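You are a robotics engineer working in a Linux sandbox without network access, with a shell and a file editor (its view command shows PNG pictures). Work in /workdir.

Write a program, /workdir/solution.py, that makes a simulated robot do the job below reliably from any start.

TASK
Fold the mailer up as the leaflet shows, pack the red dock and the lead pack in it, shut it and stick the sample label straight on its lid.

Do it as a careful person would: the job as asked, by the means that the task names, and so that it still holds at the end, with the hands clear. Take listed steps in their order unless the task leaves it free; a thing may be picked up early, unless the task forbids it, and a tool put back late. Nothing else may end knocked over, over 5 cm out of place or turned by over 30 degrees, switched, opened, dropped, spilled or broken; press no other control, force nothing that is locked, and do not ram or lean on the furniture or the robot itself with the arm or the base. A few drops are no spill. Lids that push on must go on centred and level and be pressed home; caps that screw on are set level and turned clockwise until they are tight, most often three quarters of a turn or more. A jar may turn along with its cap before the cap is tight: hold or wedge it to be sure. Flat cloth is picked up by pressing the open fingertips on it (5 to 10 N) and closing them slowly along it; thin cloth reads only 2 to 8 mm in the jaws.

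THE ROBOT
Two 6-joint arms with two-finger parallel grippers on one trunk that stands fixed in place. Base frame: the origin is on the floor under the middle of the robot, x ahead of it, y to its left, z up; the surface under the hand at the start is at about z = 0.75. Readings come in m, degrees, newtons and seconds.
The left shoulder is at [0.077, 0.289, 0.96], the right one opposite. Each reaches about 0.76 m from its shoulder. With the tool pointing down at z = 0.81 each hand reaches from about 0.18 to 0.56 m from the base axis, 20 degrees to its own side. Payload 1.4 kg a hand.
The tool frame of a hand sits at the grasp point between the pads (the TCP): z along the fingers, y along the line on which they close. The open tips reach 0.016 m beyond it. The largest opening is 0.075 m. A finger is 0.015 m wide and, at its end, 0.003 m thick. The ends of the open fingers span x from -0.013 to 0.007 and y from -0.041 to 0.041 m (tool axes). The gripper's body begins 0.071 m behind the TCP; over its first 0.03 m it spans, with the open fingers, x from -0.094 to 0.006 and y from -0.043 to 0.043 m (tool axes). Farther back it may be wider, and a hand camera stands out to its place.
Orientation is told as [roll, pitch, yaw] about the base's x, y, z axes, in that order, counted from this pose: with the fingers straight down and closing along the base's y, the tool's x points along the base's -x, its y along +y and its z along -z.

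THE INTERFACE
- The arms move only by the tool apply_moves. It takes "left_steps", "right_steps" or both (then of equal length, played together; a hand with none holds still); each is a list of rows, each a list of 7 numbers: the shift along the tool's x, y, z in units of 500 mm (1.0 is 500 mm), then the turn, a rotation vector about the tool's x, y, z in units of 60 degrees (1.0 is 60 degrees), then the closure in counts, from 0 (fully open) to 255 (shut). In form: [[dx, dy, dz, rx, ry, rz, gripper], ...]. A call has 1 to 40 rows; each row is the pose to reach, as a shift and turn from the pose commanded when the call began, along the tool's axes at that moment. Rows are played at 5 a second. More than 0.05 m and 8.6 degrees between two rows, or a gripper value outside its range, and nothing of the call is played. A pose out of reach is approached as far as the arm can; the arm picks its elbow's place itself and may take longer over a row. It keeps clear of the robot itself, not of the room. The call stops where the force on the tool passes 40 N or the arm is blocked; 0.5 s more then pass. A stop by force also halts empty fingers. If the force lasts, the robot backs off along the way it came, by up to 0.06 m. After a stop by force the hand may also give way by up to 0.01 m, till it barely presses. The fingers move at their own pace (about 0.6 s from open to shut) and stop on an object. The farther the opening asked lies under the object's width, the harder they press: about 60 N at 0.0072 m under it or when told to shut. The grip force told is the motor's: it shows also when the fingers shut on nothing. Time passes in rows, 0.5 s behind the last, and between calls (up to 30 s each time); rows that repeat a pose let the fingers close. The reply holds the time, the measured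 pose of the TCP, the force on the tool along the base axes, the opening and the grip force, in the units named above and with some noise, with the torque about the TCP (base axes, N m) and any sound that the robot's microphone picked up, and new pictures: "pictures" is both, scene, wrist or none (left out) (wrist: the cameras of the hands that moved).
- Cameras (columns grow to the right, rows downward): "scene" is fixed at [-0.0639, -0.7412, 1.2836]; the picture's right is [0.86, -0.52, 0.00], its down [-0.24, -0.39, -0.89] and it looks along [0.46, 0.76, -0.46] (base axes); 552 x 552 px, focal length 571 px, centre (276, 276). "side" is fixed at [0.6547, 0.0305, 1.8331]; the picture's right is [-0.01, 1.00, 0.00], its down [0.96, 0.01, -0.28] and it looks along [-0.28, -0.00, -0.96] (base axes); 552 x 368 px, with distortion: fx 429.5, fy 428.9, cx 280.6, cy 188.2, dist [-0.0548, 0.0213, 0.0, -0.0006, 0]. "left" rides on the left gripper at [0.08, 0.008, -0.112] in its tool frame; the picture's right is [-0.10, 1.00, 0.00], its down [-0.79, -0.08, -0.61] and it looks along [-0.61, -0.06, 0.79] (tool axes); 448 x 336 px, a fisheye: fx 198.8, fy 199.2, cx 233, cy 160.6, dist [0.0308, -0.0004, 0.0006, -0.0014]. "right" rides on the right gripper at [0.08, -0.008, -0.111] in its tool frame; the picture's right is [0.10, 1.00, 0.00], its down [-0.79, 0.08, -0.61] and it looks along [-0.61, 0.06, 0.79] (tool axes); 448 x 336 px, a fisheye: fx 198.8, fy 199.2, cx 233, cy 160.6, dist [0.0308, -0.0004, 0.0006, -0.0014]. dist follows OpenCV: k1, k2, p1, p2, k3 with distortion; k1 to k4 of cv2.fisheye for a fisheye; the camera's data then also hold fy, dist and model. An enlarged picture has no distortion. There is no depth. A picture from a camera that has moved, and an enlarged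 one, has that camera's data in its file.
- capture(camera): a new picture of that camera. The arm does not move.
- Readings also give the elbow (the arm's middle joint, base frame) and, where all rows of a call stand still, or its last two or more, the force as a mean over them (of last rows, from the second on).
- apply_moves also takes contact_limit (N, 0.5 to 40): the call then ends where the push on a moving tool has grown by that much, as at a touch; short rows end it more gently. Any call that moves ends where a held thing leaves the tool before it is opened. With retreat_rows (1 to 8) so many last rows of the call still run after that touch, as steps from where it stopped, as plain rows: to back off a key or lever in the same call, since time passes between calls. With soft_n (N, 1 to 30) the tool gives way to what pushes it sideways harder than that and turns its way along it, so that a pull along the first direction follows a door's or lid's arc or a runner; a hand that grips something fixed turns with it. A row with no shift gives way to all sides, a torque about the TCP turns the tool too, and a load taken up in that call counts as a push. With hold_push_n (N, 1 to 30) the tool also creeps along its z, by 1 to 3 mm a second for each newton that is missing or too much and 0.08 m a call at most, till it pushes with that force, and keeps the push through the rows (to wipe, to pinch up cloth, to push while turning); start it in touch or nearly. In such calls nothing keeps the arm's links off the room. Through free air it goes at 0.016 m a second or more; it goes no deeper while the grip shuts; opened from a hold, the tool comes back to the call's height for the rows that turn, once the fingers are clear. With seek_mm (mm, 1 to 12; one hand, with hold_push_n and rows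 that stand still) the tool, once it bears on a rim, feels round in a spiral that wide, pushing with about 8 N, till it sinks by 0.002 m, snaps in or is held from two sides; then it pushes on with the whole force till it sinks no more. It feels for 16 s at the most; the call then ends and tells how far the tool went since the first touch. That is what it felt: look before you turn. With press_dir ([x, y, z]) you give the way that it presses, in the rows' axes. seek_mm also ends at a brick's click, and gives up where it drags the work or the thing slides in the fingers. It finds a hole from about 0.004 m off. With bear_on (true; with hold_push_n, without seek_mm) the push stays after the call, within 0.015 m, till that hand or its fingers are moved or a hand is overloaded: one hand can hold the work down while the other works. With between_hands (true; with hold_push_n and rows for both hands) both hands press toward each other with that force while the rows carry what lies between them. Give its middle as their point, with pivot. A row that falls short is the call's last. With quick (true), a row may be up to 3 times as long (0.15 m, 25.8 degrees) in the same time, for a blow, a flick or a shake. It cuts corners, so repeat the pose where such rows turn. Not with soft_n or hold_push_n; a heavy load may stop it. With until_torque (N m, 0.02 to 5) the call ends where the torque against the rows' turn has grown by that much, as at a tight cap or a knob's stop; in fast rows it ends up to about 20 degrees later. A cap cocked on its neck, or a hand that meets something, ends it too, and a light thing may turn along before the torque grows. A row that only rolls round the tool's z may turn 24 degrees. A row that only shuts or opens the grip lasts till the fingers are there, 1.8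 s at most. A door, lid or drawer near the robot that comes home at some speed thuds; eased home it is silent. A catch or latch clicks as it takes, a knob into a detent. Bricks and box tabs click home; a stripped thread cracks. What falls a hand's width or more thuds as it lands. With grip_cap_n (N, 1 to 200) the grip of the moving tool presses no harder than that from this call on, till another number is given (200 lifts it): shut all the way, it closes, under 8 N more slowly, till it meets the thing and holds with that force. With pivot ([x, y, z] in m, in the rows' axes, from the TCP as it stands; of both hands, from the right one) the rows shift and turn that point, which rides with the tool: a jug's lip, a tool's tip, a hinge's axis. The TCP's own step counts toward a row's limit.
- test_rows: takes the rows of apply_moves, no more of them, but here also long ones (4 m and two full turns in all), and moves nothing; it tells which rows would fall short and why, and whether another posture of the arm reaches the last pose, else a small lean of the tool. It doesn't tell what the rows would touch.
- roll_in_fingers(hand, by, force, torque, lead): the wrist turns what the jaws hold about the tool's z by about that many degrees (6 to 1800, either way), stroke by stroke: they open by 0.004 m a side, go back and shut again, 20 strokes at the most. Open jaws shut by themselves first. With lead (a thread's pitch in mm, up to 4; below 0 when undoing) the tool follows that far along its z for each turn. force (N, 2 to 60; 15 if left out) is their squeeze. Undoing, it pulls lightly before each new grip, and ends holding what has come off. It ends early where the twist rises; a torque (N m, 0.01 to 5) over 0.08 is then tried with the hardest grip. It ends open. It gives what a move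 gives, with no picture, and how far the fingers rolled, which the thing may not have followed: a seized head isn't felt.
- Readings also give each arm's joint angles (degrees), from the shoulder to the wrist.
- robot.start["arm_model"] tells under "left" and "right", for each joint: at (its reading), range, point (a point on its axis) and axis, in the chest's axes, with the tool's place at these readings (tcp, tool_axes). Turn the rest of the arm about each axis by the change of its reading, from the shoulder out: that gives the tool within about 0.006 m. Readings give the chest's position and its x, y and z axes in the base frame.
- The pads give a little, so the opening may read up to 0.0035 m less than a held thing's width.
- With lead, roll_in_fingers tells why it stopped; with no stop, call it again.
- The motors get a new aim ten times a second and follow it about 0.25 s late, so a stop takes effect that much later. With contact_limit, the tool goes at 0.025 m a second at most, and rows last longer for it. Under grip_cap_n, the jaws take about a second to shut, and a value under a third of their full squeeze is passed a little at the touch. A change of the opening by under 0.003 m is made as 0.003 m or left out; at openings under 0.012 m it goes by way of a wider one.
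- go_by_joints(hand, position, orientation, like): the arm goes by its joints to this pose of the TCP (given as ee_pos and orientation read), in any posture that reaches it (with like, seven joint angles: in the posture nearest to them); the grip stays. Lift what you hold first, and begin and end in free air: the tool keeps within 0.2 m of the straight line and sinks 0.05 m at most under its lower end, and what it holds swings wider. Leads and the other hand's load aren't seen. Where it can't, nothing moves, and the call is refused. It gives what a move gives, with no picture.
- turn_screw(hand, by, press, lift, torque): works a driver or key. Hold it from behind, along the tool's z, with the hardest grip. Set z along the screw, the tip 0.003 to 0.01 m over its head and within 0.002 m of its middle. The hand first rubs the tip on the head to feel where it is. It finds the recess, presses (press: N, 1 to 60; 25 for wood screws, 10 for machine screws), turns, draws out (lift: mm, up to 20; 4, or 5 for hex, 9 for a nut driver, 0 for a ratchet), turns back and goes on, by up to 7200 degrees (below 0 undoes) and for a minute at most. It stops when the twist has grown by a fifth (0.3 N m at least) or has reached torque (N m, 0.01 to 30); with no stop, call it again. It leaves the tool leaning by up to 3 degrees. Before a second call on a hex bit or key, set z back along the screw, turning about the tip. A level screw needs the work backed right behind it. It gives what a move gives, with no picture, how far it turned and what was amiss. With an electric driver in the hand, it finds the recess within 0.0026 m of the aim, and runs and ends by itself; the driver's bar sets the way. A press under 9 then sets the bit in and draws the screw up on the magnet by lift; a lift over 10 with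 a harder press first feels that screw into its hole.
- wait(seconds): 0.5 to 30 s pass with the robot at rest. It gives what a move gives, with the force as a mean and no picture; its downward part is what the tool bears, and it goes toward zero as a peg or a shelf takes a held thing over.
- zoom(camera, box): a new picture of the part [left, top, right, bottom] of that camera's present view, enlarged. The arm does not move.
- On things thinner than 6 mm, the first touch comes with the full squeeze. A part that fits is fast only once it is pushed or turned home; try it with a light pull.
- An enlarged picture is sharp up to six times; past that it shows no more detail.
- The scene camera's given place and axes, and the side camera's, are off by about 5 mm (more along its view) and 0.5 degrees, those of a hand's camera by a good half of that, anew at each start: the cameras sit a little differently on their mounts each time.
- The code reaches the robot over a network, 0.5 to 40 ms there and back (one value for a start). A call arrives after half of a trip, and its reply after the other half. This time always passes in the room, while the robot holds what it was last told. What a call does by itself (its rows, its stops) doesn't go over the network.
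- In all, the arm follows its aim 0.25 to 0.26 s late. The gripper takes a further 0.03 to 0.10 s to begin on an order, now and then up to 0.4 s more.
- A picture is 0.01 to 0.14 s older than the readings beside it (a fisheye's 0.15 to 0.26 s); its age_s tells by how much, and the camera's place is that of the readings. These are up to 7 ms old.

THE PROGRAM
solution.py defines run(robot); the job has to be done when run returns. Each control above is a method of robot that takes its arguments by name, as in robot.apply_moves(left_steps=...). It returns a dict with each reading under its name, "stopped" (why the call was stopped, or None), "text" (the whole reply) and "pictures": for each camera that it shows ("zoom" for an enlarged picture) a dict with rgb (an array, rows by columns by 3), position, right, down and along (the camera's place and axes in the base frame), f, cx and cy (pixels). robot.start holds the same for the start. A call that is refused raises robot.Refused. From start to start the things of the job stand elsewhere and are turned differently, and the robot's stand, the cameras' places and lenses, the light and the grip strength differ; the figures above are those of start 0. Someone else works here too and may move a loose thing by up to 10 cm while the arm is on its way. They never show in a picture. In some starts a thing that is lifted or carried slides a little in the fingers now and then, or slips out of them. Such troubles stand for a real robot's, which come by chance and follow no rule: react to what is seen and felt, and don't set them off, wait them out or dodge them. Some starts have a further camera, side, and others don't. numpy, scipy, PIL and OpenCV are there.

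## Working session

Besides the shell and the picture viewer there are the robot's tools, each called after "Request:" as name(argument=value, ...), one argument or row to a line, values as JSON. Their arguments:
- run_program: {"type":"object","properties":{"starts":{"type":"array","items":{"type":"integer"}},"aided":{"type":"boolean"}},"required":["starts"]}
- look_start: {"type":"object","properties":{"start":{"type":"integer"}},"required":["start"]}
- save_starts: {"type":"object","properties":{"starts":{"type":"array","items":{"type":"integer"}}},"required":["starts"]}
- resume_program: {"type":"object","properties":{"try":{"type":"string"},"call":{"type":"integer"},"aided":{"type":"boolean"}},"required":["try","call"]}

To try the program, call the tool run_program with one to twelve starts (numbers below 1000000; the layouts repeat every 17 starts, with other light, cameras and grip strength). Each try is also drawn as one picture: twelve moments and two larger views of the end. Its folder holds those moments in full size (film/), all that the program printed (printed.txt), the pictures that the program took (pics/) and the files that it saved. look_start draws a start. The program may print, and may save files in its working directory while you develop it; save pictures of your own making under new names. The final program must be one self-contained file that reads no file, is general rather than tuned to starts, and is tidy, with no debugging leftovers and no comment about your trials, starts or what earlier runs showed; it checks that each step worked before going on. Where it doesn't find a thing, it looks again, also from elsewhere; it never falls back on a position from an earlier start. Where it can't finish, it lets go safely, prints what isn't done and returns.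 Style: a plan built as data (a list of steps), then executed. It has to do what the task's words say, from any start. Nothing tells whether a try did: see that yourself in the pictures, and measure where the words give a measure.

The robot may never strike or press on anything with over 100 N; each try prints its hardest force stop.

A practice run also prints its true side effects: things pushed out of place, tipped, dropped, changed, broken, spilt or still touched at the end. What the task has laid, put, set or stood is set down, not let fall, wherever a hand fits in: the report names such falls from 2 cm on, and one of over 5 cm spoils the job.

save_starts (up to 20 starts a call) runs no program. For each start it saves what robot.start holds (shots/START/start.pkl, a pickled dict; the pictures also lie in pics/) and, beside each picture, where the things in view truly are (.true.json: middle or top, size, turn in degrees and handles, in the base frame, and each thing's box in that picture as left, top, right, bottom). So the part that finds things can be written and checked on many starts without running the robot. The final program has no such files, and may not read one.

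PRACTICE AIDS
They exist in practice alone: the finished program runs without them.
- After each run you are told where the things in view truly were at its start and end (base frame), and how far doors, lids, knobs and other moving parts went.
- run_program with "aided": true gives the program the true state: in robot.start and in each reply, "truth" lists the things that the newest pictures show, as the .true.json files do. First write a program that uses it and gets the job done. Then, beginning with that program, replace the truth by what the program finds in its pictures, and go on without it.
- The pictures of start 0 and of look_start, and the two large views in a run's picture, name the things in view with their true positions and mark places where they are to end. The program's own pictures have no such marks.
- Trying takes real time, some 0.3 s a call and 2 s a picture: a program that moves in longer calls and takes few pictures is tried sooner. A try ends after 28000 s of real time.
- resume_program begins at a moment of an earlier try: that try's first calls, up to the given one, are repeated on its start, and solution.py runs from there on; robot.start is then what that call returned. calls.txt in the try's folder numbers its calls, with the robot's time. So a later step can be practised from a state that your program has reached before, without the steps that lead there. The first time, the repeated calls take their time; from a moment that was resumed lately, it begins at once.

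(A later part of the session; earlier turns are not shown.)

```bash
cd /workdir && cat src/f_rig.py src/h_stroke.py
```

```text
# ---------------------------------------------------------------- motion
NO_PUSH = np.zeros(3)
LEANS = rot(unit(RANDOM.standard_normal((1500, 3))), np.linspace(0, 45, 1500))


class Arm:
    """One arm: its readings, its command, and how its true pose differs from what is read."""

    def __init__(self, hand, reading):
        self.hand, self.s = hand, SIDE[hand]
        self.offset, self.lean, self.mount = np.zeros(6), np.zeros(6), np.eye(4)
        self.opening = self.sent_opening = OPEN
        self.update(reading)
        self.relax()

    def update(self, reading):
        h = self.hand
        self.told = pose(tool_axes(*reading[h + '_orientation']), reading[h + '_ee_pos']) @ TIP
        self.q = ik(h, self.told)
        self.width = reading[h + '_gripper_width']
        self.force = np.array(reading[h + '_contact_force'], float)

    def relax(self):
        """The command has become the measured pose."""
        self.command, self.aim, self.push, self.queue = self.q.copy(), self.q.copy(), NO_PUSH, np.zeros((0, 7))

    def error(self, q, lean=0.0):
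        return self.offset + SAG * gravity_load(self.hand, q) - BACKLASH * lean

    def true_pose(self, q, lean=0.0):
        return fk(self.hand, q + self.error(q, lean))

    @property
    def pose(self):
        return self.true_pose(self.q, self.lean)

    @property
    def goal(self):
        return self.true_pose(self.aim)

    def solve(self, T):
        """Joint readings at which the hand truly is at T."""
        q = ik(self.hand, T)
        return q - self.error(q)

    def within_reach(self, T, margin=8):
        """T, leaned about the fingertips no more than the arm needs, or None."""
        leaned = pose(LEANS @ T[:3, :3], T[:3, 3])
        fine = joint_margin(self.solve(leaned)) > margin
        return leaned[fine.argmax()] if fine.any() else None

    def bodies(self, T=None, opening=None, push=None):
        """The arm's balls where it truly is and where its command lies."""
        T, opening, push = (self.goal, self.opening, self.push) if T is None else (T, opening, push)
        q = self.solve(T)
        return arm_balls(self.hand, np.stack([ik(self.hand, T), q + give(self.hand, q, push)]), opening)

    def commands(self, q, openings, pushes):
        """The joint command for each step of a way: led by friction and by the push."""
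        leans, last = [], self.aim if self.push.any() or len(self.queue) else self.q
        for step in q:
            self.lean = np.clip(self.lean + (step - last) / np.radians(0.2), -1, 1)
            leans.append(self.lean)
            last = step
        self.aim, self.push, self.opening = q[-1], pushes[-1], openings[-1]
        return np.c_[q + (0.85 * FRICTION + BACKLASH) * np.array(leans) + give(self.hand, q, pushes), openings]

    def queued(self, count=0):
        """The last command sent and those that wait, the last one repeated till so many wait."""
        rows = np.r_[[[*self.command, self.sent_opening]], self.queue]
        return rows[np.minimum(np.arange(max(count + 1, len(rows))), len(rows) - 1)]

    def rows(self, count):
        """Takes so many commands off the queue, as rows."""
        commands, self.queue = self.queued(count)[1:count + 1], self.queue[count:]
        D = TIP @ inv(fk(self.hand, self.command)) @ fk(self.hand, commands[:, :6]) @ inv(TIP)
        self.command, self.sent_opening = commands[-1, :6], commands[-1, 6]
        closure = np.clip(255 * (1 - commands[:, 6] / OPEN), 0, 255)
        return np.c_[D[:, :3, 3] / 0.5, np.degrees(log_rot(D[:, :3, :3])) / 60, closure].tolist()


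def resample(values, counts):
    """Each stretch between two rows of values cut into so many steps."""
    return np.concatenate([np.linspace(a, b, n + 1)[1:] for a, b, n in zip(values, values[1:], counts)])


def steps_for(poses, step, turn):
    distance, angle = gap(poses[:-1], poses[1:])
    return np.ceil(np.maximum(np.maximum(distance / step, angle / turn), 1e-6)).astype(int)


class Rig:
    """Both arms, the cameras and the room."""

    def __init__(self, robot):
        self.robot, self.reply, self.room, self.clicks = robot, robot.start, Room(), 0
        self.arms = {hand: Arm(hand, robot.start) for hand in SIDE}
        self.left, self.right = self.arms.values()

    def other(self, arm):
        return self.right if arm is self.left else self.left

    def call(self, name, **arguments):
        reply = getattr(self.robot, name)(**arguments)
        if 'left_ee_pos' in reply:
            for line in reply['text'].split('\n'):  # DEV
                if line and not line.startswith(('t:', 'left_', 'right_', 'chest', 'left joints', 'right joints')):  # DEV
                    log('   !', self.robot.n, line[:170])  # DEV
            self.reply = reply
            self.clicks += len(re.findall('heard:.*click', reply['text']))
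            for arm in self.arms.values():
                arm.update(reply)
        return reply

    def enqueue(self, arm, commands):
        """Queues joint commands in rows that are short enough, as early as the other arm's queue leaves room for them."""
        other, commands = self.other(arm), np.r_[arm.queued()[-1:], commands]
        commands = resample(commands, steps_for(fk(arm.hand, commands[:, :6]) @ inv(TIP), 0.046, 8.2))
        start, theirs = len(arm.queue), other.queue[len(arm.queue):]
        if len(theirs):
            mine, theirs = arm_balls(arm.hand, commands[:, :6], commands[:, 6]), arm_balls(other.hand, theirs[:, :6], theirs[:, 6])
            apart = np.array([(norm(theirs[:, :, None] - balls) - RADII[:, None] - RADII).min((1, 2)) for balls in mine])
            row, their_row = np.nonzero(apart < np.minimum(0.03, apart[:, -1:] - 0.003))
            start += min(max(their_row - row + 3, default=0), len(theirs))
        arm.queue = np.r_[arm.queued(start)[1:], commands]

    def flush(self, **options):
        """Plays all that is queued. Card that gives way between the fingers ends a call, but not the move."""
        while count := min(40, max(len(arm.queue) for arm in self.arms.values())):
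            queues = {arm: arm.queue for arm in self.arms.values() if len(arm.queue)}
            reply = self.call('apply_moves', **{arm.hand + '_steps': arm.rows(count) for arm in queues}, **options)
            if gave_way := re.search(r'row (\d+).*left the tool', reply['stopped'] or ''):
                for arm in queues:
                    arm.command, arm.queue = arm.q.copy(), arm.queue[:0]
                for arm, queue in queues.items():
                    self.enqueue(arm, queue[min(int(gave_way[1]), len(queue)) - 1:])
            elif reply['stopped'] or 'out of reach' in reply['text']:
                for arm in queues:
                    self.call('go_by_joints', hand=arm.hand, position=list(self.reply[arm.hand + '_ee_pos']),
                              orientation=list(self.reply[arm.hand + '_orientation']))
                    arm.relax()
                raise Trouble('a move fell short: %s' % (reply['stopped'] or 'out of reach'))

    def wait(self, seconds):
        self.flush()
        self.call('wait', seconds=seconds)

    def move(self, arm, poses, opening=None, push=NO_PUSH, step=0.028, turn=5.0):
        """Queues straight lines through the poses."""
        poses = np.r_[[arm.goal], np.reshape(poses, (-1, 4, 4))]
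        extras = np.zeros((len(poses), 7))
        extras[0], extras[1:, 0], extras[1:, 1:] = [arm.opening, *wrench(arm.push)], arm.opening if opening is None else opening, wrench(push)
        change = np.diff(extras, axis=0)
        counts = np.maximum(steps_for(poses, step, turn), np.ceil(np.maximum(norm(change[:, 1:4] / [2.5, 2.5, 5.5]), abs(change[:, 0]) / 0.014))).astype(int)
        q = arm.solve(np.concatenate([blend(A, B, np.arange(1, n + 1) / n) for A, B, n in zip(poses, poses[1:], counts)]))
        if joint_margin(q).min() < 1:
            raise Trouble('the %s hand cannot reach %s' % (arm.hand, np.round(poses[-1, :3, 3], 2)))
        extras = resample(extras, counts)
        self.enqueue(arm, arm.commands(q, extras[:, 0], extras[:, 1:]))

    def travel(self, arm, T, opening=None, touching=()):
        """Queues a curve through free air to T that keeps the arm clear."""
        opening = arm.opening if opening is None else opening
        first, last, others = arm.aim, arm.solve(T), Sweep(self.other(arm).bodies())
        if joint_margin(last) < 1:
            raise Trouble('the %s hand cannot reach %s' % (arm.hand, np.round(T[:3, 3], 2)))
        scale = np.radians([12, 12, 15, 15, 15, 20])

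        def curve(X, t):
            t = t[:, None]
            return first + (last - first) * t + 3 * t * (1 - t) * scale * ((1 - t) * X[:, None, :6] + t * X[:, None, 6:])

        def opening_at(t):
            return arm.opening + (opening - arm.opening) * np.clip(3 * t - 1, 0, 1)

        def tightness(X):
            t = (1 - np.cos(np.linspace(0, np.pi, 22))) / 2
            q = curve(X, t)
            balls = arm_balls(arm.hand, q + arm.error((first + last) / 2), opening_at(t))
            balls = balls.reshape(-1, *balls.shape[2:])
            tight = np.maximum(self.room.crowding(balls, touching=touching), others.crowding(balls)).reshape(len(X), -1)
            tips = balls[:, 0].reshape(len(X), -1, 3)
            away = np.minimum(norm(tips - tips[:, :1]), norm(tips - tips[:, -1:]))
            loose = self.room.crowding(balls - np.clip(0.3 * away, 0, 0.02).reshape(-1, 1, 1) * EZ, touching=touching).reshape(len(X), -1)
            return np.maximum(np.maximum(tight, 0.6 * np.minimum(loose, 1.5)), strain(q))

        def cost(X):
            tight = tightness(X)
            return (tight ** 2).max(1) + (tight ** 2).mean(1) + 0.01 * (X ** 2).sum(1)
        x = np.zeros(12)
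        straight = tightness(x[None])[0]
        if straight.max() > max(0.3, straight[0], straight[-1]) + 0.05:
            x = search(cost, 12, count=24, rounds=6)[1]
            if tightness(x[None]).max() > max(0.92, straight[0] + 0.1):
                raise Trouble('no way for the %s hand to %s' % (arm.hand, np.round(T[:3, 3], 2)))
        t = np.linspace(0, 1, 41)
        distance, angle = gap(*(lambda P: (P[:-1], P[1:]))(fk(arm.hand, curve(x[None], t)[0])))
        length = np.r_[0, np.cumsum(np.maximum(distance / 0.038, angle / 7.0) + 1e-6)]
        n = int(np.ceil(length[-1])) + 1
        even = np.arange(1, n + 1) / n
        t = np.interp(length[-1] * (even - 0.1 * np.sin(2 * np.pi * even) / np.pi), length, t)
        self.enqueue(arm, arm.commands(curve(x[None], t)[0], opening_at(t), np.zeros((n, 3))))

    def free_pose(self, arm, T):
        """The pose nearest to T in which the arm has room, or None."""
        T = arm.within_reach(T)
        if T is None:
            return None
        others = Sweep(self.other(arm).bodies())

        def poses(X):
            return shift(0.02 * X[..., :3]) @ T @ pose(rv(0.2 * X[..., 3:]), np.zeros(3))

        def tightness(X):
            q = ik(arm.hand, poses(X))
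            balls = arm_balls(arm.hand, q, OPEN)
            return np.max([strain(q - arm.offset), self.room.crowding(balls), others.crowding(balls)], 0)
        if tightness(np.zeros((1, 6))) < 0.4:
            return T
        x = search(lambda X: 30 * tightness(X) ** 2 + (X ** 2).sum(1), 6, count=30, rounds=5)[1]
        return poses(x) if tightness(x[None]) < 0.6 else None

    def rise(self, arm, height=0.05):
        """Draws the hand back along its fingers and upward."""
        T = arm.goal
        T = shift(height * unit(EZ - T[:3, 2])) @ T
        leaned = arm.within_reach(T, 3)
        self.move(arm, T if leaned is None else leaned, step=0.015)

    def clear_way(self, arm, bodies):
        """Sends the arm home if it stands where the other one is to go."""
        if Sweep(bodies).crowding(arm.bodies()).max() > 0:
            self.travel(arm, home_pose(arm))

    def grip(self, arm, opening, **options):
        self.move(arm, [arm.goal] * 3, opening, arm.push)
        self.flush(**options)

    def settle(self, arm, tolerance=0.0012, tries=3):
        """Nudges each joint until the hand is where it was sent."""
        self.flush()
        for _ in range(tries):
            if gap(arm.pose, arm.goal)[0] < tolerance:
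                break
            miss = arm.aim + BACKLASH * arm.lean - arm.q
            onward = miss * arm.lean > 0
            back = ~onward & (np.abs(miss) > np.radians([0.3, 0.15, 0.17, 0.3, 0.4, 0.6]))
            arm.lean = np.where(back, np.sign(miss), arm.lean)
            lead = arm.command + miss * (onward | back) + back * (1.5 * FRICTION + 2 * BACKLASH) * arm.lean
            self.enqueue(arm, [[*lead, arm.opening]])
            self.flush()

    def hand_view(self, arm, box=None):
        """A picture from a hand at rest, placed by the arm's true pose."""
        self.flush()
        if box is None:
            view = View(self.call('capture', camera=arm.hand)['pictures'][arm.hand])
        else:
            view = View(self.call('zoom', camera=arm.hand, box=[int(v) for v in box])['pictures']['zoom'])
        view.T = arm.pose @ arm.mount @ inv(arm.told) @ view.told
        return view


# ---------------------------------------------------------------- strokes
PAD, TIPS = mm(5.5, 0, 0), mm(5.5, 2.5, 0)       # half the size of a pad's end and of the shut fingertips


def key(point, axes, opening=SHUT, push=NO_PUSH, folds=None, finger=0, half=TIPS, toward=-EZ, against=None, share=0.0,
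        back=0.0, moved=np.eye(4), step=0.008, ways=(), feel=()):
    """One moment of a stroke: the hand, turned like axes, has its fingertips at point.

    finger (1 or -1) means the inner end of one finger instead. Of a patch of that half size, the corner is meant that
    leads toward; against is a panel's slab that the fingers must stay behind. share blends the stroke's first and
    last free turn, back draws the hand back along its fingers, and moved then carries the whole pose along.
    step is how far a row goes on the way there; ways are the directions in which the work holds the hand back,
    and feel those in which a touch tells where the work truly is."""
    return dict(point=np.array(point, float), axes=axes, opening=opening, push=wrench(push), folds=folds or {},
                finger=finger, half=half, toward=toward, against=against, share=share, back=back, moved=moved, step=step,
                ways=np.reshape(ways, (-1, 3)), feel=np.reshape(feel, (-1, 3)))


def overlap(k, R, p):
    """How far the fingers reach through the panel that they push."""
    balls = np.concatenate([(FINGER + [0, k['opening'] / 2, 0, 0]) * [1, s, 1, 1] for s in (1, -1) if s * k['finger'] >= 0])
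    centres = apply(pose(R, p), balls[:, :3])
    beside = np.maximum((centres @ k['against'][:8, :3].T + k['against'][:8, 3]).max(-1) - 0.003, 0)
    return np.maximum(((centres - k['point']) @ k['toward'] + balls[:, 3] - 0.001 - 3 * beside).max(-1), 0)


class Stroke:
    """A hand's way, told in the frame of the work, with some freedom in how the hand is turned.

    It comes through free air, meets the work, works and leaves: four lists of keys.
    freedom holds rotation vectors (degrees) for its beginning and its end; slide holds shifts of the whole way."""

    def __init__(self, arm, frame, parts, freedom, touching, slide=(), reach=0.03):
        self.arm, self.frame, self.keys, self.touching, self.reach = arm, frame, sum(parts, []), touching, reach
        self.meets, self.works, self.leaves, _ = np.cumsum([len(part) for part in parts])
        self.freedom = [np.radians(np.reshape(f, (-1, 3))) for f in freedom]
        self.slide = np.reshape(slide, (-1, 3))
        self.size = sum(map(len, self.freedom)) + len(self.slide)
        self.x, self.price = np.zeros(self.size), np.full(self.size, 0.03)
        self.openings = np.array([k['opening'] for k in self.keys])

    @property
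    def pushes(self):
        return np.array([k['push'] for k in self.keys]) @ np.kron(np.eye(2), self.frame[:3, :3].T)

    def placed(self, frame):
        stroke = copy.copy(self)
        stroke.frame = frame
        return stroke

    def poses(self, X=None):
        if X is None:
            return self.poses(self.x[None])[:, 0]
        first, change, slide = np.split(2 * np.tanh(X / 2), np.cumsum([len(f) for f in self.freedom]), 1)
        first, poses = rv(first @ self.freedom[0]), []
        for k in self.keys:
            R = (rv(k['share'] * change @ self.freedom[1]) @ first if k['share'] else first) @ k['axes']
            corner = k['finger'] * k['opening'] / 2 * EY + k['half'] * np.tanh(8 * k['toward'] @ R)
            p = k['point'] + slide @ self.slide - turned(R, corner)
            if k['against'] is not None:
                p = p - overlap(k, R, p)[:, None] * k['toward']
            poses.append(self.frame @ k['moved'] @ pose(R, p - k['back'] * R[..., 2]))
        return np.array(poses)

    def play(self, rig, first, last=None):
        part = slice(first, last)
        if self.keys[part]:
            steps = np.array([k['step'] for k in self.keys[part]])
            rig.move(self.arm, self.poses()[part], self.openings[part], self.pushes[part], steps, 5.0)

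    def come(self, rig):
        rig.travel(self.arm, self.poses()[0], self.openings[0])
        self.play(rig, 1, self.meets)

    def sight(self, rig):
        """Corrects the way by what the hand's own camera sees of the mailer."""
        rig.move(self.arm, self.arm.goal)
        self.frame = inv(hand_error(rig, self.arm)) @ self.frame
        self.play(rig, self.meets - 1, self.meets)
        rig.settle(self.arm, 0.0025, 2)

    def meet(self, rig):
        arm = self.arm
        for n in range(self.meets, self.works):
            self.play(rig, n, n + 1)
            feel = self.keys[n]['feel'] @ self.frame[:3, :3].T
            for _ in range(3 * len(feel)):
                rig.flush()
                short = np.clip(feel @ (arm.pose - arm.goal)[:3, 3], -0.005, 0.005)
                self.frame = shift(short @ feel) @ self.frame
                log('    feel', (short * 1e3).round(1))  # DEV
                if short.min() > -0.001 or len(feel) > 1:
                    break
                self.play(rig, n, n + 1)

    def work(self, rig):
        """Plays key by key, pushing on harder where the hand is held back. False if the hand lost its way."""
        arm, poses, extra = self.arm, self.poses(), np.zeros(3)
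        for n in range(self.works, self.leaves):
            k = self.keys[n]
            ways = k['ways'] @ self.frame[:3, :3].T
            extra = ways @ extra @ ways
            for _ in range(3 if n == self.leaves - 1 else 1):
                rig.move(arm, poses[n], k['opening'], self.pushes[n] + wrench(extra), k['step'], 5.0)
                rig.flush()
                miss = (arm.goal - arm.pose)[:3, 3]
                log('    ', n, '@%d' % rig.robot.n, (miss @ self.frame[:3, :3] * 1e3).round(), (ways @ extra).round(1), ang(rig, *k['folds']), [round(a) for a in k['folds'].values() if np.ndim(a) == 0], ang(rig, *WATCH), 'w', round(arm.width * 1e3), round(k['opening'] * 1e3))  # DEV
                if norm(miss) > 0.025:
                    return False
                leads = give(arm.hand, arm.aim, ways)
                extra = np.clip(ways @ extra + 0.8 * np.linalg.solve(leads * STIFFNESS @ leads.T, ways @ miss), -5, 5) @ ways
                if norm(ways @ miss) < 0.003:
                    break
        return True

    def leave(self, rig):
        self.play(rig, self.leaves)

    def bodies(self):
        return self.arm.bodies(self.poses(), self.openings, self.pushes)

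    def tightness(self, X, room, others, weight=1.0):
        """How tight the way is at each key: 0 with room to spare, 1 at a touch or a joint's stop."""
        arm, tight = self.arm, []
        for n, (k, T, push) in enumerate(zip(self.keys, self.poses(X), self.pushes)):
            q = ik(arm.hand, T)
            balls, led = arm_balls(arm.hand, q, k['opening']), q - arm.offset + give(arm.hand, q, push)
            touching = self.touching if self.meets <= n < len(self.keys) - 1 else ()
            parts = [room.crowding(balls, k['folds'], touching, self.reach), strain(q - arm.offset), strain(led)]
            if k['against'] is None:
                parts.append(1 - T[:, :3, 2] @ (self.frame @ k['moved'])[:3, :3] @ k['toward'] / 0.15)
            if others is not None:
                parts.append(weight * others.crowding(balls))
                if push.any():
                    parts.append(weight * others.crowding(arm_balls(arm.hand, led, k['opening'])))
            tight.append(np.max(parts, 0))
        return np.array(tight)

    def choose(self, room, others=None, weight=1.0, spread=1.0):
        """Picks the free turns that leave the most room; others is the other arm's sweep."""
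        def cost(X):
            tight = self.tightness(X, room, others, weight) ** 2
            return tight.max(0) + 0.3 * tight.mean(0) + X ** 2 @ self.price
        self.cost, self.x = search(cost, self.size, self.x, count=40, rounds=5, spread=spread)
        self.tight = self.tightness(self.x[None], room, others).max()
        return self


def best_of(strokes, room, others=None):
    return min((s.choose(room, others) for s in strokes), key=lambda s: s.cost)


def plan_pair(room, strokes, holds):
    """The best stroke of one hand together with a hold of the other."""
    pairs, strokes = [], sorted((s.choose(room) for s in strokes), key=lambda s: s.cost)
    for attempt in range(4):
        for stroke in map(copy.copy, strokes):
            if pairs and stroke.cost > pairs[0][0] - 0.05:
                break
            hold = holds(stroke)
            if attempt % 2:
                stroke.choose(room, Sweep(hold.choose(room).bodies()), 0.2)
            for weight in (0.3, 1.0):
                hold.choose(room, Sweep(stroke.bodies()), weight, 0.8)
                stroke.choose(room, Sweep(hold.bodies()), weight, 0.7)
                if hold.tight < 0.3:
                    break
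            hold.tight = hold.tightness(hold.x[None], room, Sweep(stroke.bodies())).max()
            pairs = sorted(pairs + [(stroke.cost + hold.cost, stroke, hold)], key=lambda pair: pair[0])
        _, stroke, hold = pairs[0]
        if not 0.5 + 0.1 * attempt < max(stroke.tight, hold.tight) < 2.5 - 0.5 * attempt:
            break
    log('   plan', stroke.arm.hand, attempt, round(stroke.tight, 2), stroke.x.round(1), round(hold.tight, 2), hold.x.round(1))  # DEV
    return stroke, hold
```

```bash
cd /workdir && cat src/i_fold.py src/p_plan.py
```

```text
# ---------------------------------------------------------------- folding
HOLD_N, SCOOP_GAP = 22.0, 0.05
ANY_WAY = np.diag([25.0, 25.0, 55.0])


def panel_pose(room, panel, folds=None):
    return panel_poses(np.eye(4), {**room.folds, **(folds or {})})[panel]


def sprung(folds, kept=0.5):
    """The folds once the hand has let go."""
    return {name: np.sign(a) * np.clip(abs(a) - 22, 0, kept * abs(a)) for name, a in folds.items()}


def at_ease(arm, frame, point, lean=0.45):
    """Axes, in that frame, of a hand that points down and away from its shoulder."""
    outward = unit((apply(frame, point) - CHAIN[arm.hand][0][0]) * [1, 1, 0]) @ frame[:3, :3]
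    return pointing(lean * outward - EZ, -outward)


def holding(rig, centre=(0, 0), play=(12, 20), force=HOLD_N):
    """The other hand's shut fingertips press the flat card on the bench during a stroke."""
    def hold(stroke):
        arm, states = rig.other(stroke.arm), [k['folds'] for k in stroke.keys]
        tips = dict(point=mm(*centre, 1.6), axes=at_ease(arm, rig.room.M, mm(*centre, 0)))
        parts = ([key(back=0.07, **tips), key(back=0.008, step=0.014, **tips)],
                 [key(push=-1.5 * EZ, step=0.002, **tips), key(push=-force * EZ, **tips)],
                 [key(push=-force * EZ, folds=folds, **tips) for folds in states[stroke.works:stroke.leaves][::-2][:3]],
                 [key(push=-1.5 * EZ, folds=states[-1], **tips), key(back=0.07, step=0.015, folds=states[-1], **tips)])
        return Stroke(arm, rig.room.M, parts, (ANY_WAY, ()), ('bench',), [mm(play[0], 0, 0), mm(0, play[1], 0)])
    return hold


def perform(rig, strokes, holds, dwell=0):
    """One hand holds the mailer down while the other plays the best of the strokes."""
    stroke, hold = plan_pair(rig.room, strokes, holds)
    arm, tight = stroke.arm, max(stroke.tight, hold.tight)
    if tight > 0.6 and rig.room.folds['front'] > 35 and make_room(rig, strokes):
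        return
    if tight > 0.9:
        why(stroke, rig.room, Sweep(hold.bodies())), why(hold, rig.room, Sweep(stroke.bodies()))  # DEV
        raise Trouble('there is no room for both hands')
    rig.room.worked = stroke.keys[-1]['folds']
    rig.clear_way(arm, hold.bodies())
    hold.come(rig)
    hold.meet(rig)
    stroke.come(rig)
    stroke.sight(rig)
    stroke.meet(rig)
    if stroke.work(rig):
        if dwell:
            rig.wait(dwell)
        stroke.leave(rig)
    else:
        rig.move(arm, arm.goal, max(arm.opening, 0.02))
        rig.rise(arm)
    rig.flush()
    rig.room.folds.update(rig.room.worked)
    hold.leave(rig)


def perform_alone(rig, strokes):
    stroke = best_of(strokes, rig.room)
    log('   plan', stroke.arm.hand, strokes.index(stroke), round(stroke.tight, 2), stroke.x.round(1))  # DEV
    if stroke.tight > 0.9:
        why(stroke, rig.room)  # DEV
        raise Trouble('there is no room for the hand')
    rig.clear_way(rig.other(stroke.arm), stroke.bodies())
    stroke.come(rig)
    stroke.sight(rig)
    stroke.meet(rig)
    stroke.work(rig)
    stroke.leave(rig)


def scooping(arm, room, panel, edge, inward, moments, slide=()):
    """One pad meets a panel's edge and carries it up, with the other finger over the card.

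    A moment gives the folds, how far the edge has climbed the pad, and the push along the card and across it."""
    along, foot, strokes = np.cross(EZ, inward), edge * [1, 1, 0], []
    start = apply(panel_pose(room, panel), foot)
    gained = np.clip(start[2], 0, 0.01)
    start, down = start - gained * EZ, (-2.0 if start[2] < 0.012 else 0.0) * EZ
    for s in (1, -1):
        axes = pointing(np.tan(np.radians(4)) * inward - EZ, s * along)
        pad, before, work = dict(axes=axes, opening=SCOOP_GAP, finger=-np.sign(axes[:, 1] @ inward), half=PAD), start - 0.008 * inward, []
        for folds, climb, push, lift in moments:
            T = panel_pose(room, panel, folds)
            point, share = apply(T, foot) - max(climb / 1000, gained) * EZ, np.clip(2 * T[:3, 2] @ inward - 0.8, 0, 1)
            work.append(key(point, push=T[:3, :3] @ (push * inward + lift * EZ), folds=folds, share=share, ways=T[:3, 2], **pad))
        after = dict(pad, point=apply(panel_pose(room, panel, sprung(folds)), foot) - 0.012 * inward, share=share, folds=sprung(folds))
        parts = ([key(before, back=0.045, **pad), key(before + 0.008 * EZ, step=0.012, **pad)],
                 [key(before, push=down, step=0.002, feel=[EZ] * bool(down.any()), **pad),
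                  key(start, push=moments[0][2] * inward + down, step=0.003, feel=[EX, EY], **pad)],
                 work, [key(back=-0.004, **after), key(back=0.03, step=0.014, **after)])
        strokes.append(Stroke(arm, room.M, parts, ([15 * inward], [20 * inward, 12 * along, 8 * EZ]), ('bench', panel), slide, 0.04))
        strokes[-1].price[0] = 0.03 + 0.3 * (gained < 0.003)
    return strokes


def arc(creases, rest, peak, lift):
    """The moments of a scoop about creases that bend together. A flat panel is only kinked: friction alone carries its edge."""
    if rest < 2.8:
        return [(dict.fromkeys(creases, a), 0, 3.0 + 0.085 * lift * a, lift * a / 20) for a in (6, 13, 20, 27)]
    angles = [a for a in (14, 25, 40, 56, 72, 90) if rest + 4 < a < peak - 6] + [peak]
    return [(dict.fromkeys(creases, a), np.interp(a, [45, 90], [0, 10]), np.interp(a, [25, 60], [1.2 + lift, 0]),
             lift * min(1, (a - rest) / 26)) for a in angles]


def raise_front(rig, peak=90):
    room = rig.room
    moments = arc(['front'], room.folds['front'], peak, 2.8)
    strokes = [stroke for arm in rig.arms.values()
               for stroke in scooping(arm, room, 'front', mm(-LID_X, arm.s * 36, 0), EX, moments, [mm(0, 8, 0)])]
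    perform(rig, strokes, holding(rig, (12, 0)))


def lift_wing(rig, peak=70):
    """Lifts the wing on the side that has more room for raising the back wall."""
    room, choices = rig.room, []
    for arm in rig.arms.values():
        later = copy.copy(room)
        later.folds = {**room.folds, 'wing ' + arm.hand: 36}
        lowest, staying, M = best_place(later, back_strokes(arm, later))
        choices.append((min(lowest + 2, staying) - 3 * (room.folds['wing ' + arm.hand] > 2.8), lowest + 2 < staying, M, arm))
    _, better, M, arm = min(choices, key=lambda choice: choice[0])
    if better:
        return carry(rig, M)
    wing = 'wing ' + arm.hand
    strokes = scooping(arm, room, wing, mm(174, arm.s * 128.1, 0), -arm.s * EY, arc([wing], room.folds[wing], peak, 1.7), [mm(3, 0, 0)])
    perform(rig, strokes, holding(rig, (155, -arm.s * 15)))


def kink_side(rig, side):
    room, s, creases = rig.room, SIDE[side], ['top ' + side, 'inner ' + side]
    moments = [(dict(zip(creases, folds)), 0, push, lift) for folds, push, lift in [((6, 6), 4.2, 0.6), ((13, 13), 5.6, 1.1), ((15, 24), 6.2, 1.4), ((14, 40), 5.5, 1.2)]]
    strokes = [stroke for x in (-24, 24) for stroke in
               scooping(rig.arms[side], room, creases[1], mm(x, s * 211.6, 0), -s * EY, moments, [mm(3, 0, 0)])]
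    perform(rig, strokes, holding(rig, (0, -s * 15), (5, 20)))


def pinching(arm, room, panel, point, inward, moments, turns=(0,), slide=()):
    """The pads take a panel by its faces, from its edge, and lead it through the moments (folds, push, way)."""
    strokes, after = [], {**sprung(moments[-1][0], 0.58), panel: room.folds[panel]}
    for s in (1, -1):
        for turn in turns:
            fingers = rot(EZ, turn) @ inward
            pads = dict(point=point, axes=pointing(fingers, s * np.cross(EZ, fingers)), half=NO_PUSH, toward=inward)
            first, last = dict(pads, moved=panel_pose(room, panel)), dict(pads, moved=panel_pose(room, panel, after), folds=after)
            between = {name: (a + after[name]) / 2 for name, a in moments[-1][0].items()}
            parts = ([key(opening=0.024, back=back, step=0.008, **first) for back in (0.06, 0.0)], [key(**first)] * 3 + [key(feel=np.eye(3), **first)],
                     [key(folds=folds, push=push * way, ways=way, moved=panel_pose(room, panel, folds), **pads) for folds, push, way in moments],
                     [key(folds=between, moved=panel_pose(room, panel, between), **pads), key(**last)]
                     + [key(opening=0.024, back=back, step=0.01, **last) for back in (0.0, 0.0, 0.06)])
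            strokes.append(Stroke(arm, room.M, parts, ([15 * EZ], ()), (panel,), slide, 0.06))
    return strokes


def back_strokes(arm, room, peak=158, lid=-103):
    angles = [a for a in (8, 25, 50, 75, 98, 120, 138) if room.folds['back'] + 4 < a < peak - 6] + [peak]
    moments = [({'back': a, 'lid': min(room.folds['lid'], np.interp(a, [20, peak], [0, lid]))}, np.interp(a, [0, 45], [0, 4.5]), rot(-EY, a) @ EZ)
               for a in angles]
    return pinching(arm, room, 'wing ' + arm.hand, mm(170, arm.s * 102, 0.8), -arm.s * EY, moments, (25 * arm.s,))


def raise_back(rig):
    """A lifted wing is the handle that leads the lid, and with it the back wall."""
    arm = max(rig.arms.values(), key=lambda arm: rig.room.folds['wing ' + arm.hand])
    perform(rig, back_strokes(arm, rig.room), holding(rig, (-28, -arm.s * 20), (4, 20)), dwell=12)


def on_face(room, panel, spot, folds):
    """The part of a key that puts the fingers against a panel's outer face."""
    T = panel_pose(room, panel, folds)
    return dict(point=apply(T, spot), toward=T[:3, 2], against=PANEL_SLABS[list(PANELS).index(panel)] @ inv(T))


def pressing(arm, room, panel, spot, peak, force, axes, slide=(), reach=0.07, freedom=1.0):
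    """The shut fingers, turned like axes(angle), push a standing panel round its crease, to the peak angle and back."""
    rest = room.folds[panel]
    after = {panel: max(rest, 0.58 * peak)}

    def at(angle, **more):
        return key(axes=axes(angle), share=np.clip((angle - rest) / (peak - rest), 0, 1), **on_face(room, panel, spot, {panel: angle}), **more)
    work = []
    for angle in np.linspace(rest, peak, int((peak - rest) / 22) + 2)[1:]:
        way = panel_pose(room, panel, {panel: angle})[:3, 2]
        work.append(at(angle, folds={panel: angle}, push=force * np.interp(angle - rest, [0, 20, 100], [0, 0.5, 1]) * way, ways=way))
    clear = after[panel] - 22
    parts = ([at(rest - 15, back=0.07), at(rest - 15, back=0.035, step=0.014), at(rest - 15, step=0.01)], [], work,
             [at(a, folds={panel: max(a, after[panel])}, step=0.01) for a in np.linspace(peak, clear, 4)[1:]]
             + [at(clear, folds=after, back=0.06, step=0.014)])
    return Stroke(arm, room.M, parts, (freedom * ANY_WAY, 0.5 * ANY_WAY), (panel,), slide, reach)


def overfold_front(rig, peak=147):
    room = rig.room
    strokes = [pressing(arm, room, 'front', mm(-101, arm.s * 38, 0), peak, 3.6, lambda _: at_ease(arm, room.M, mm(-60, 0, 0), 0.6), [mm(0, 8, 0)])
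               for arm in rig.arms.values()]
    perform(rig, strokes, holding(rig, (32, 0), (4, 28), 14), dwell=15)


def fold_ear(rig, end, side, peak=152):
    """The ear is pushed low down and with the very tips, which leaves its wall standing."""
    room, s, arm, ear = rig.room, SIDE[side], rig.arms[side], end + ' ear ' + side
    spot, strokes = mm(65 if end == 'back' else -65, s * 112, 0), []
    for swing in (-1, 0, 1):
        def axes(angle):
            fingers, toward = unit([0.2, -s * np.interp(angle, [20, 110], [0.9 if end == 'back' else 0.4, 0.3]), -1]), panel_pose(room, ear, {ear: angle})[:3, 2]
            fingers += max(0, np.interp(angle, [0, 60], [0.1, 0.42]) - fingers @ toward) * toward
            return pointing(fingers, rot(EZ, swing * np.interp(angle, [30, 140], [20, 70])) @ -EX)
        strokes.append(pressing(arm, room, ear, spot, peak, 1.4, axes, reach=0.025, freedom=0.5))
    perform(rig, strokes, holding(rig, (0, -s * 30), (5, 15), 14), dwell=8)


def right_wall(rig, end):
    """Pressing an ear down on the floor stands its wall upright."""
    room, strokes = rig.room, []
    for side, arm in rig.arms.items():
        ear, spot = end + ' ear ' + side, mm(112 if end == 'back' else -112, arm.s * 95, 0.8)
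        for camera in (EY, -EY):
            def at(angle, **more):
                axes = pointing(at_ease(arm, room.M, spot * [0.3, 0.8, 0], 0.25)[:, 2], camera)
                return key(apply(panel_pose(room, ear, {end: angle}), spot), axes, half=NO_PUSH, folds={end: angle}, **more)
            parts = ([at(room.folds[end], back=0.045), at(room.folds[end], back=0.01)], [], [at(92, push=-3 * EZ, step=0.003)],
                     [at(87), at(87, back=0.045)])
            strokes.append(Stroke(arm, room.M, parts, ([8 * EX, 8 * EY, 15 * EZ], ()), (ear,)))
    perform_alone(rig, strokes)


def from_above(room, panel, spot, camera, lean, folds=None):
    """The part of a key that puts a standing panel between the pads, leaning in its plane."""
    T = panel_pose(room, panel, folds)
    along = unit(np.cross(EZ, T[:3, 2]))
    along *= np.sign(along @ camera)
    return dict(point=apply(T, spot), axes=pointing(along * (along @ lean) - unit(EZ - T[2, 2] * T[:3, 2]), along), half=NO_PUSH, folds=folds)


def carry(rig, M):
    """Slides the mailer to another place by its front wall."""
    room, strokes = rig.room, []
    moves = blend(np.eye(4), inv(room.M) @ M, [0.5, 1.0])
    for arm in rig.arms.values():
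        for camera in (EY, -EY):
            pads = from_above(room, 'front', mm(-96, arm.s * 28, 0.8), camera, at_ease(arm, room.M, mm(-51, 0, 0), 0.3)[:, 2])
            there = dict(pads, moved=moves[-1], folds={'floor': moves[-1]})
            parts = ([key(opening=0.024, back=back, **pads) for back in (0.06, 0.0)], [key(**pads)] * 4,
                     [key(**dict(pads, moved=D, folds={'floor': D})) for D in moves],
                     [key(opening=0.024, back=back, step=0.01, **there) for back in (0.0, 0.0, 0.06)])
            strokes.append(Stroke(arm, room.M, parts, ([15 * EX], ()), ('front',), reach=0.04))
    perform_alone(rig, strokes)
    room.M = M


def place(X):
    """Places for the mailer round the one where both hands work at ease."""
    return flat_pose(0.385 + 0.04 * X[..., 0], 0.05 * X[..., 1], 8 * X[..., 2])


def best_place(room, strokes=()):
    """Where the mailer lies free and one of the strokes has room: the place's cost, the cost of staying, and the place."""
    rim = placed_edges(all_poses(np.eye(4), room.folds), slice(None, None, 3))[0]
    ideal, things = copy.copy(room), copy.copy(room)
    ideal.M, ideal.things, things.M = place(np.zeros(3)), {}, None
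    strokes = sorted((s.placed(ideal.M).choose(ideal) for s in strokes), key=lambda s: s.cost)
    ways = [(s, inv(ideal.M) @ s.poses()) for s in strokes[:3] if s.cost < strokes[0].cost + 0.3]

    def cost(X):
        points, tight = apply(place(X), rim[None]), []
        apart = slab_distances(np.array(list(room.things.values())), points.reshape(-1, 3)).min(0).reshape(len(X), -1)
        apart = np.minimum(apart.min(1), room.free_bench(points[:, rim[:, 2] < 0.03]).min(1))
        for stroke, poses in ways:
            q = ik(stroke.arm.hand, place(X)[:, None] @ poses)
            balls = arm_balls(stroke.arm.hand, q, stroke.openings).reshape(-1, len(RADII), 3)
            tight.append(np.maximum(things.crowding(balls, touching=('bench',)).reshape(len(X), -1), strain(q - stroke.arm.offset)).max(1))
        return (np.maximum(0.018 - apart, 0) / 0.005) ** 2 + (X ** 2).sum(1) + 20 * np.min(tight or [0], 0) ** 2
    here = np.array([(room.M[0, 3] - 0.385) / 0.04, room.M[1, 3] / 0.05, yaw_of(room.M) / 8])
    lowest, x = search(cost, 3, here / 2, count=30, spread=1.5)
    log('   place', round(lowest, 1), round(cost(here[None])[0], 1), place(x)[:2, 3], round(8 * x[2]))  # DEV
    return lowest, cost(here[None])[0], place(x)


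def make_room(rig, strokes=()):
    """Moves the mailer to a better place. False if it lies as well as it can."""
    lowest, staying, M = best_place(rig.room, strokes)
    if lowest < staying - 1.5:
        carry(rig, M)
    return lowest < staying - 1.5


def side_folds(side, outer, rolled):
    top = max(12, rolled - 125)
    return {'outer ' + side: outer, 'top ' + side: top, 'inner ' + side: rolled - top}


# Rolling a side in: the outer wall, both upper creases, the fingertip's place on the inner wall,
# the hand's lean outward and toward the robot, the jaws' slack, and the push inward and upward.
ROLL = [(4, 60, 42, 32, 23, None, 0.9, 1.6), (24, 60, 42, 28, 23, None, 0.6, 1.2), (48, 60, 42, 20, 23, None, 0.3, 0.9),
        (68, 60, 42, 14, 23, 12, 0.1, 0.3), (83, 66, 41, 12, 23, 13, 0.1, -0.8), (85, 86, 40, 12, 23, 11, 0.1, -1.6),
        (87, 104, 39, 12, 25, 5, 0.5, -2.0), (90, 122, 39, 11, 28, 0, 1.5, -2.2), (90, 142, 41, 8, 31, 0, 1.8, -2.4),
        (90, 160, 45, 4, 35, 0, 1.8, -2.4), (90, 174, 50, 0, 38, 1, 1.2, -1.5)]
PALM = mm(5, 0, -76)


def rolling(arm, room, side):
    """One finger gets under the kinked side flap, lifts it and rolls it over, while the other one keeps the outer wall up.

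    Then it lays the inner wall against the ears, where the slot is, and the palm presses the tab home."""
    s, inner = SIDE[side], 'inner ' + side
    outer, rolled, inward = room.folds['outer ' + side], room.folds['top ' + side] + room.folds[inner], -s * EY

    def axes(outward, backward):
        return rot(-s * EX, outward) @ rot(-EY, backward) @ DOWN
    finger, work = -s, []
    for a, b, r, outward, backward, slack, push, lift in ROLL:
        if a > outer:
            folds, R, x = side_folds(side, a, max(b, rolled + 10)), axes(outward, backward), np.interp(backward, [23, 38], [0, 18])
            face = on_face(room, inner, mm(x, s * (INNER_Y + r), 0), folds)
            span = finger * R[:, 1] @ (face['point'] - apply(panel_pose(room, 'outer ' + side, folds), mm(x, s * TOP_Y, 0)))
            work.append(key(axes=R, opening=SHUT if slack is None else max(span, 0) + slack / 1000, finger=finger, half=PAD,
                            folds=folds, push=push * inward + lift * EZ, ways=[inward, EZ][int(a > 86):], share=1 - a / 90, **face))
    wall = dict(axes=R, finger=finger, half=NO_PUSH, folds=dict.fromkeys(folds, 90.0))
    for z, out, down in [(15, 2.5, 0), (10, 3.5, 4), (9, 3.5, 14), (9, 3.5, 24)]:
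        push = np.r_[-out * inward - down * EZ, np.cross(R @ PALM, -down * EZ)]
        work.append(key(mm(x, s * 76, z), opening=0.012, push=push, step=0.002, **wall))
    edge = apply(panel_pose(room, inner), mm(0, s * 213, 0))
    low = dict(axes=axes(30, 23), point=edge - min(edge[2], 0.019) * EZ, share=1)
    before, down = dict(low, point=low['point'] - 0.012 * inward), (-1.5 if edge[2] < 0.018 else 0.0) * EZ
    parts = ([key(back=0.06, **before), key(back=0.012, step=0.012, **before)],
             [key(push=down, step=0.005, **before), key(push=down + inward, **dict(low, point=low['point'] + 0.018 * inward))], work,
             [key(mm(x, s * y, z), opening=opening, step=0.012, **wall) for y, z, opening in [(72, 14, 0.013), (66, 22, 0.026), (66, 90, 0.026)]])
    return Stroke(arm, room.M, parts, ((), [15 * EY, 3 * EX, 10 * EZ]), ('bench', 'front ear ' + side, 'back ear ' + side, *folds), (), 0.11)


def roll_side(rig, side):
    perform(rig, [rolling(rig.arms[side], rig.room, side)], holding(rig, (-5, -SIDE[side] * 38), (12, 10), 16), dwell=1)

# ---------------------------------------------------------------- the plan
Step = namedtuple('Step', 'name act arguments done tries')


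def bent(*names, by):
    return lambda room: max(room.folds[name] for name in names) > by


EARS = [(end, side) for side in SIDE for end in ('front', 'back')]
PLAN = [
    Step('raise the front wall', raise_front, (), bent('front', by=35), 10),
    Step('set the front wall upright', overfold_front, (), lambda room: room.folds['front'] > (72 if room.folds['back'] > 20 else 81), 4),
    Step('lift a wing', lift_wing, (), lambda room: bent('wing left', 'wing right', 'back', by=26)(room), 10),
    Step('raise the back wall', raise_back, (), lambda room: room.folds['back'] > 72 or room.folds['front ear left'] > 20, 5),
    *[Step('fold in the %s %s ear' % (side, end), fold_ear, (end, side), lambda room, end=end, side=side: room.folds['%s ear %s' % (end, side)] > 76 or room.folds['outer ' + side] > 80, 5) for end, side in EARS],
    *[Step('straighten the %s wall' % end, right_wall, (end,), lambda room, end=end: room.folds[end] > 81 or room.tried['straighten the %s wall' % end] > 0, 3) for end in ('front', 'back')],
    *[step for side in SIDE for step in (
        Step('kink the %s flap' % side, kink_side, (side,), lambda room, side=side: room.folds['top ' + side] + room.folds['inner ' + side] > 14, 8),
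        Step('roll in the %s wall' % side, roll_side, (side,), bent('outer ' + side, by=80), 3))],
]


def let_go(rig):
    """Opens both hands and draws them back from whatever they touch."""
    for arm in rig.arms.values():
        rig.move(arm, arm.goal, max(arm.opening, 0.02))
    rig.flush()
    for arm in rig.arms.values():
        if arm.goal[2, 3] < TABLE_Z + 0.12:
            rig.rise(arm)


def execute(rig, plan):
    """Always works on the first step that is not done, and looks at the result."""
    room = rig.room
    while step := next((step for step in plan if not step.done(room)), None):
        if room.tried[step.name] >= step.tries:
            raise Trouble('could not ' + step.name)
        room.tried[step.name] += 1
        STEP[0] = step.name; log('##', step.name)  # DEV
        try:
            step.act(rig, *step.arguments)
        except Trouble as trouble:
            log('TROUBLE', trouble)  # DEV
            let_go(rig)
        look(rig)
```

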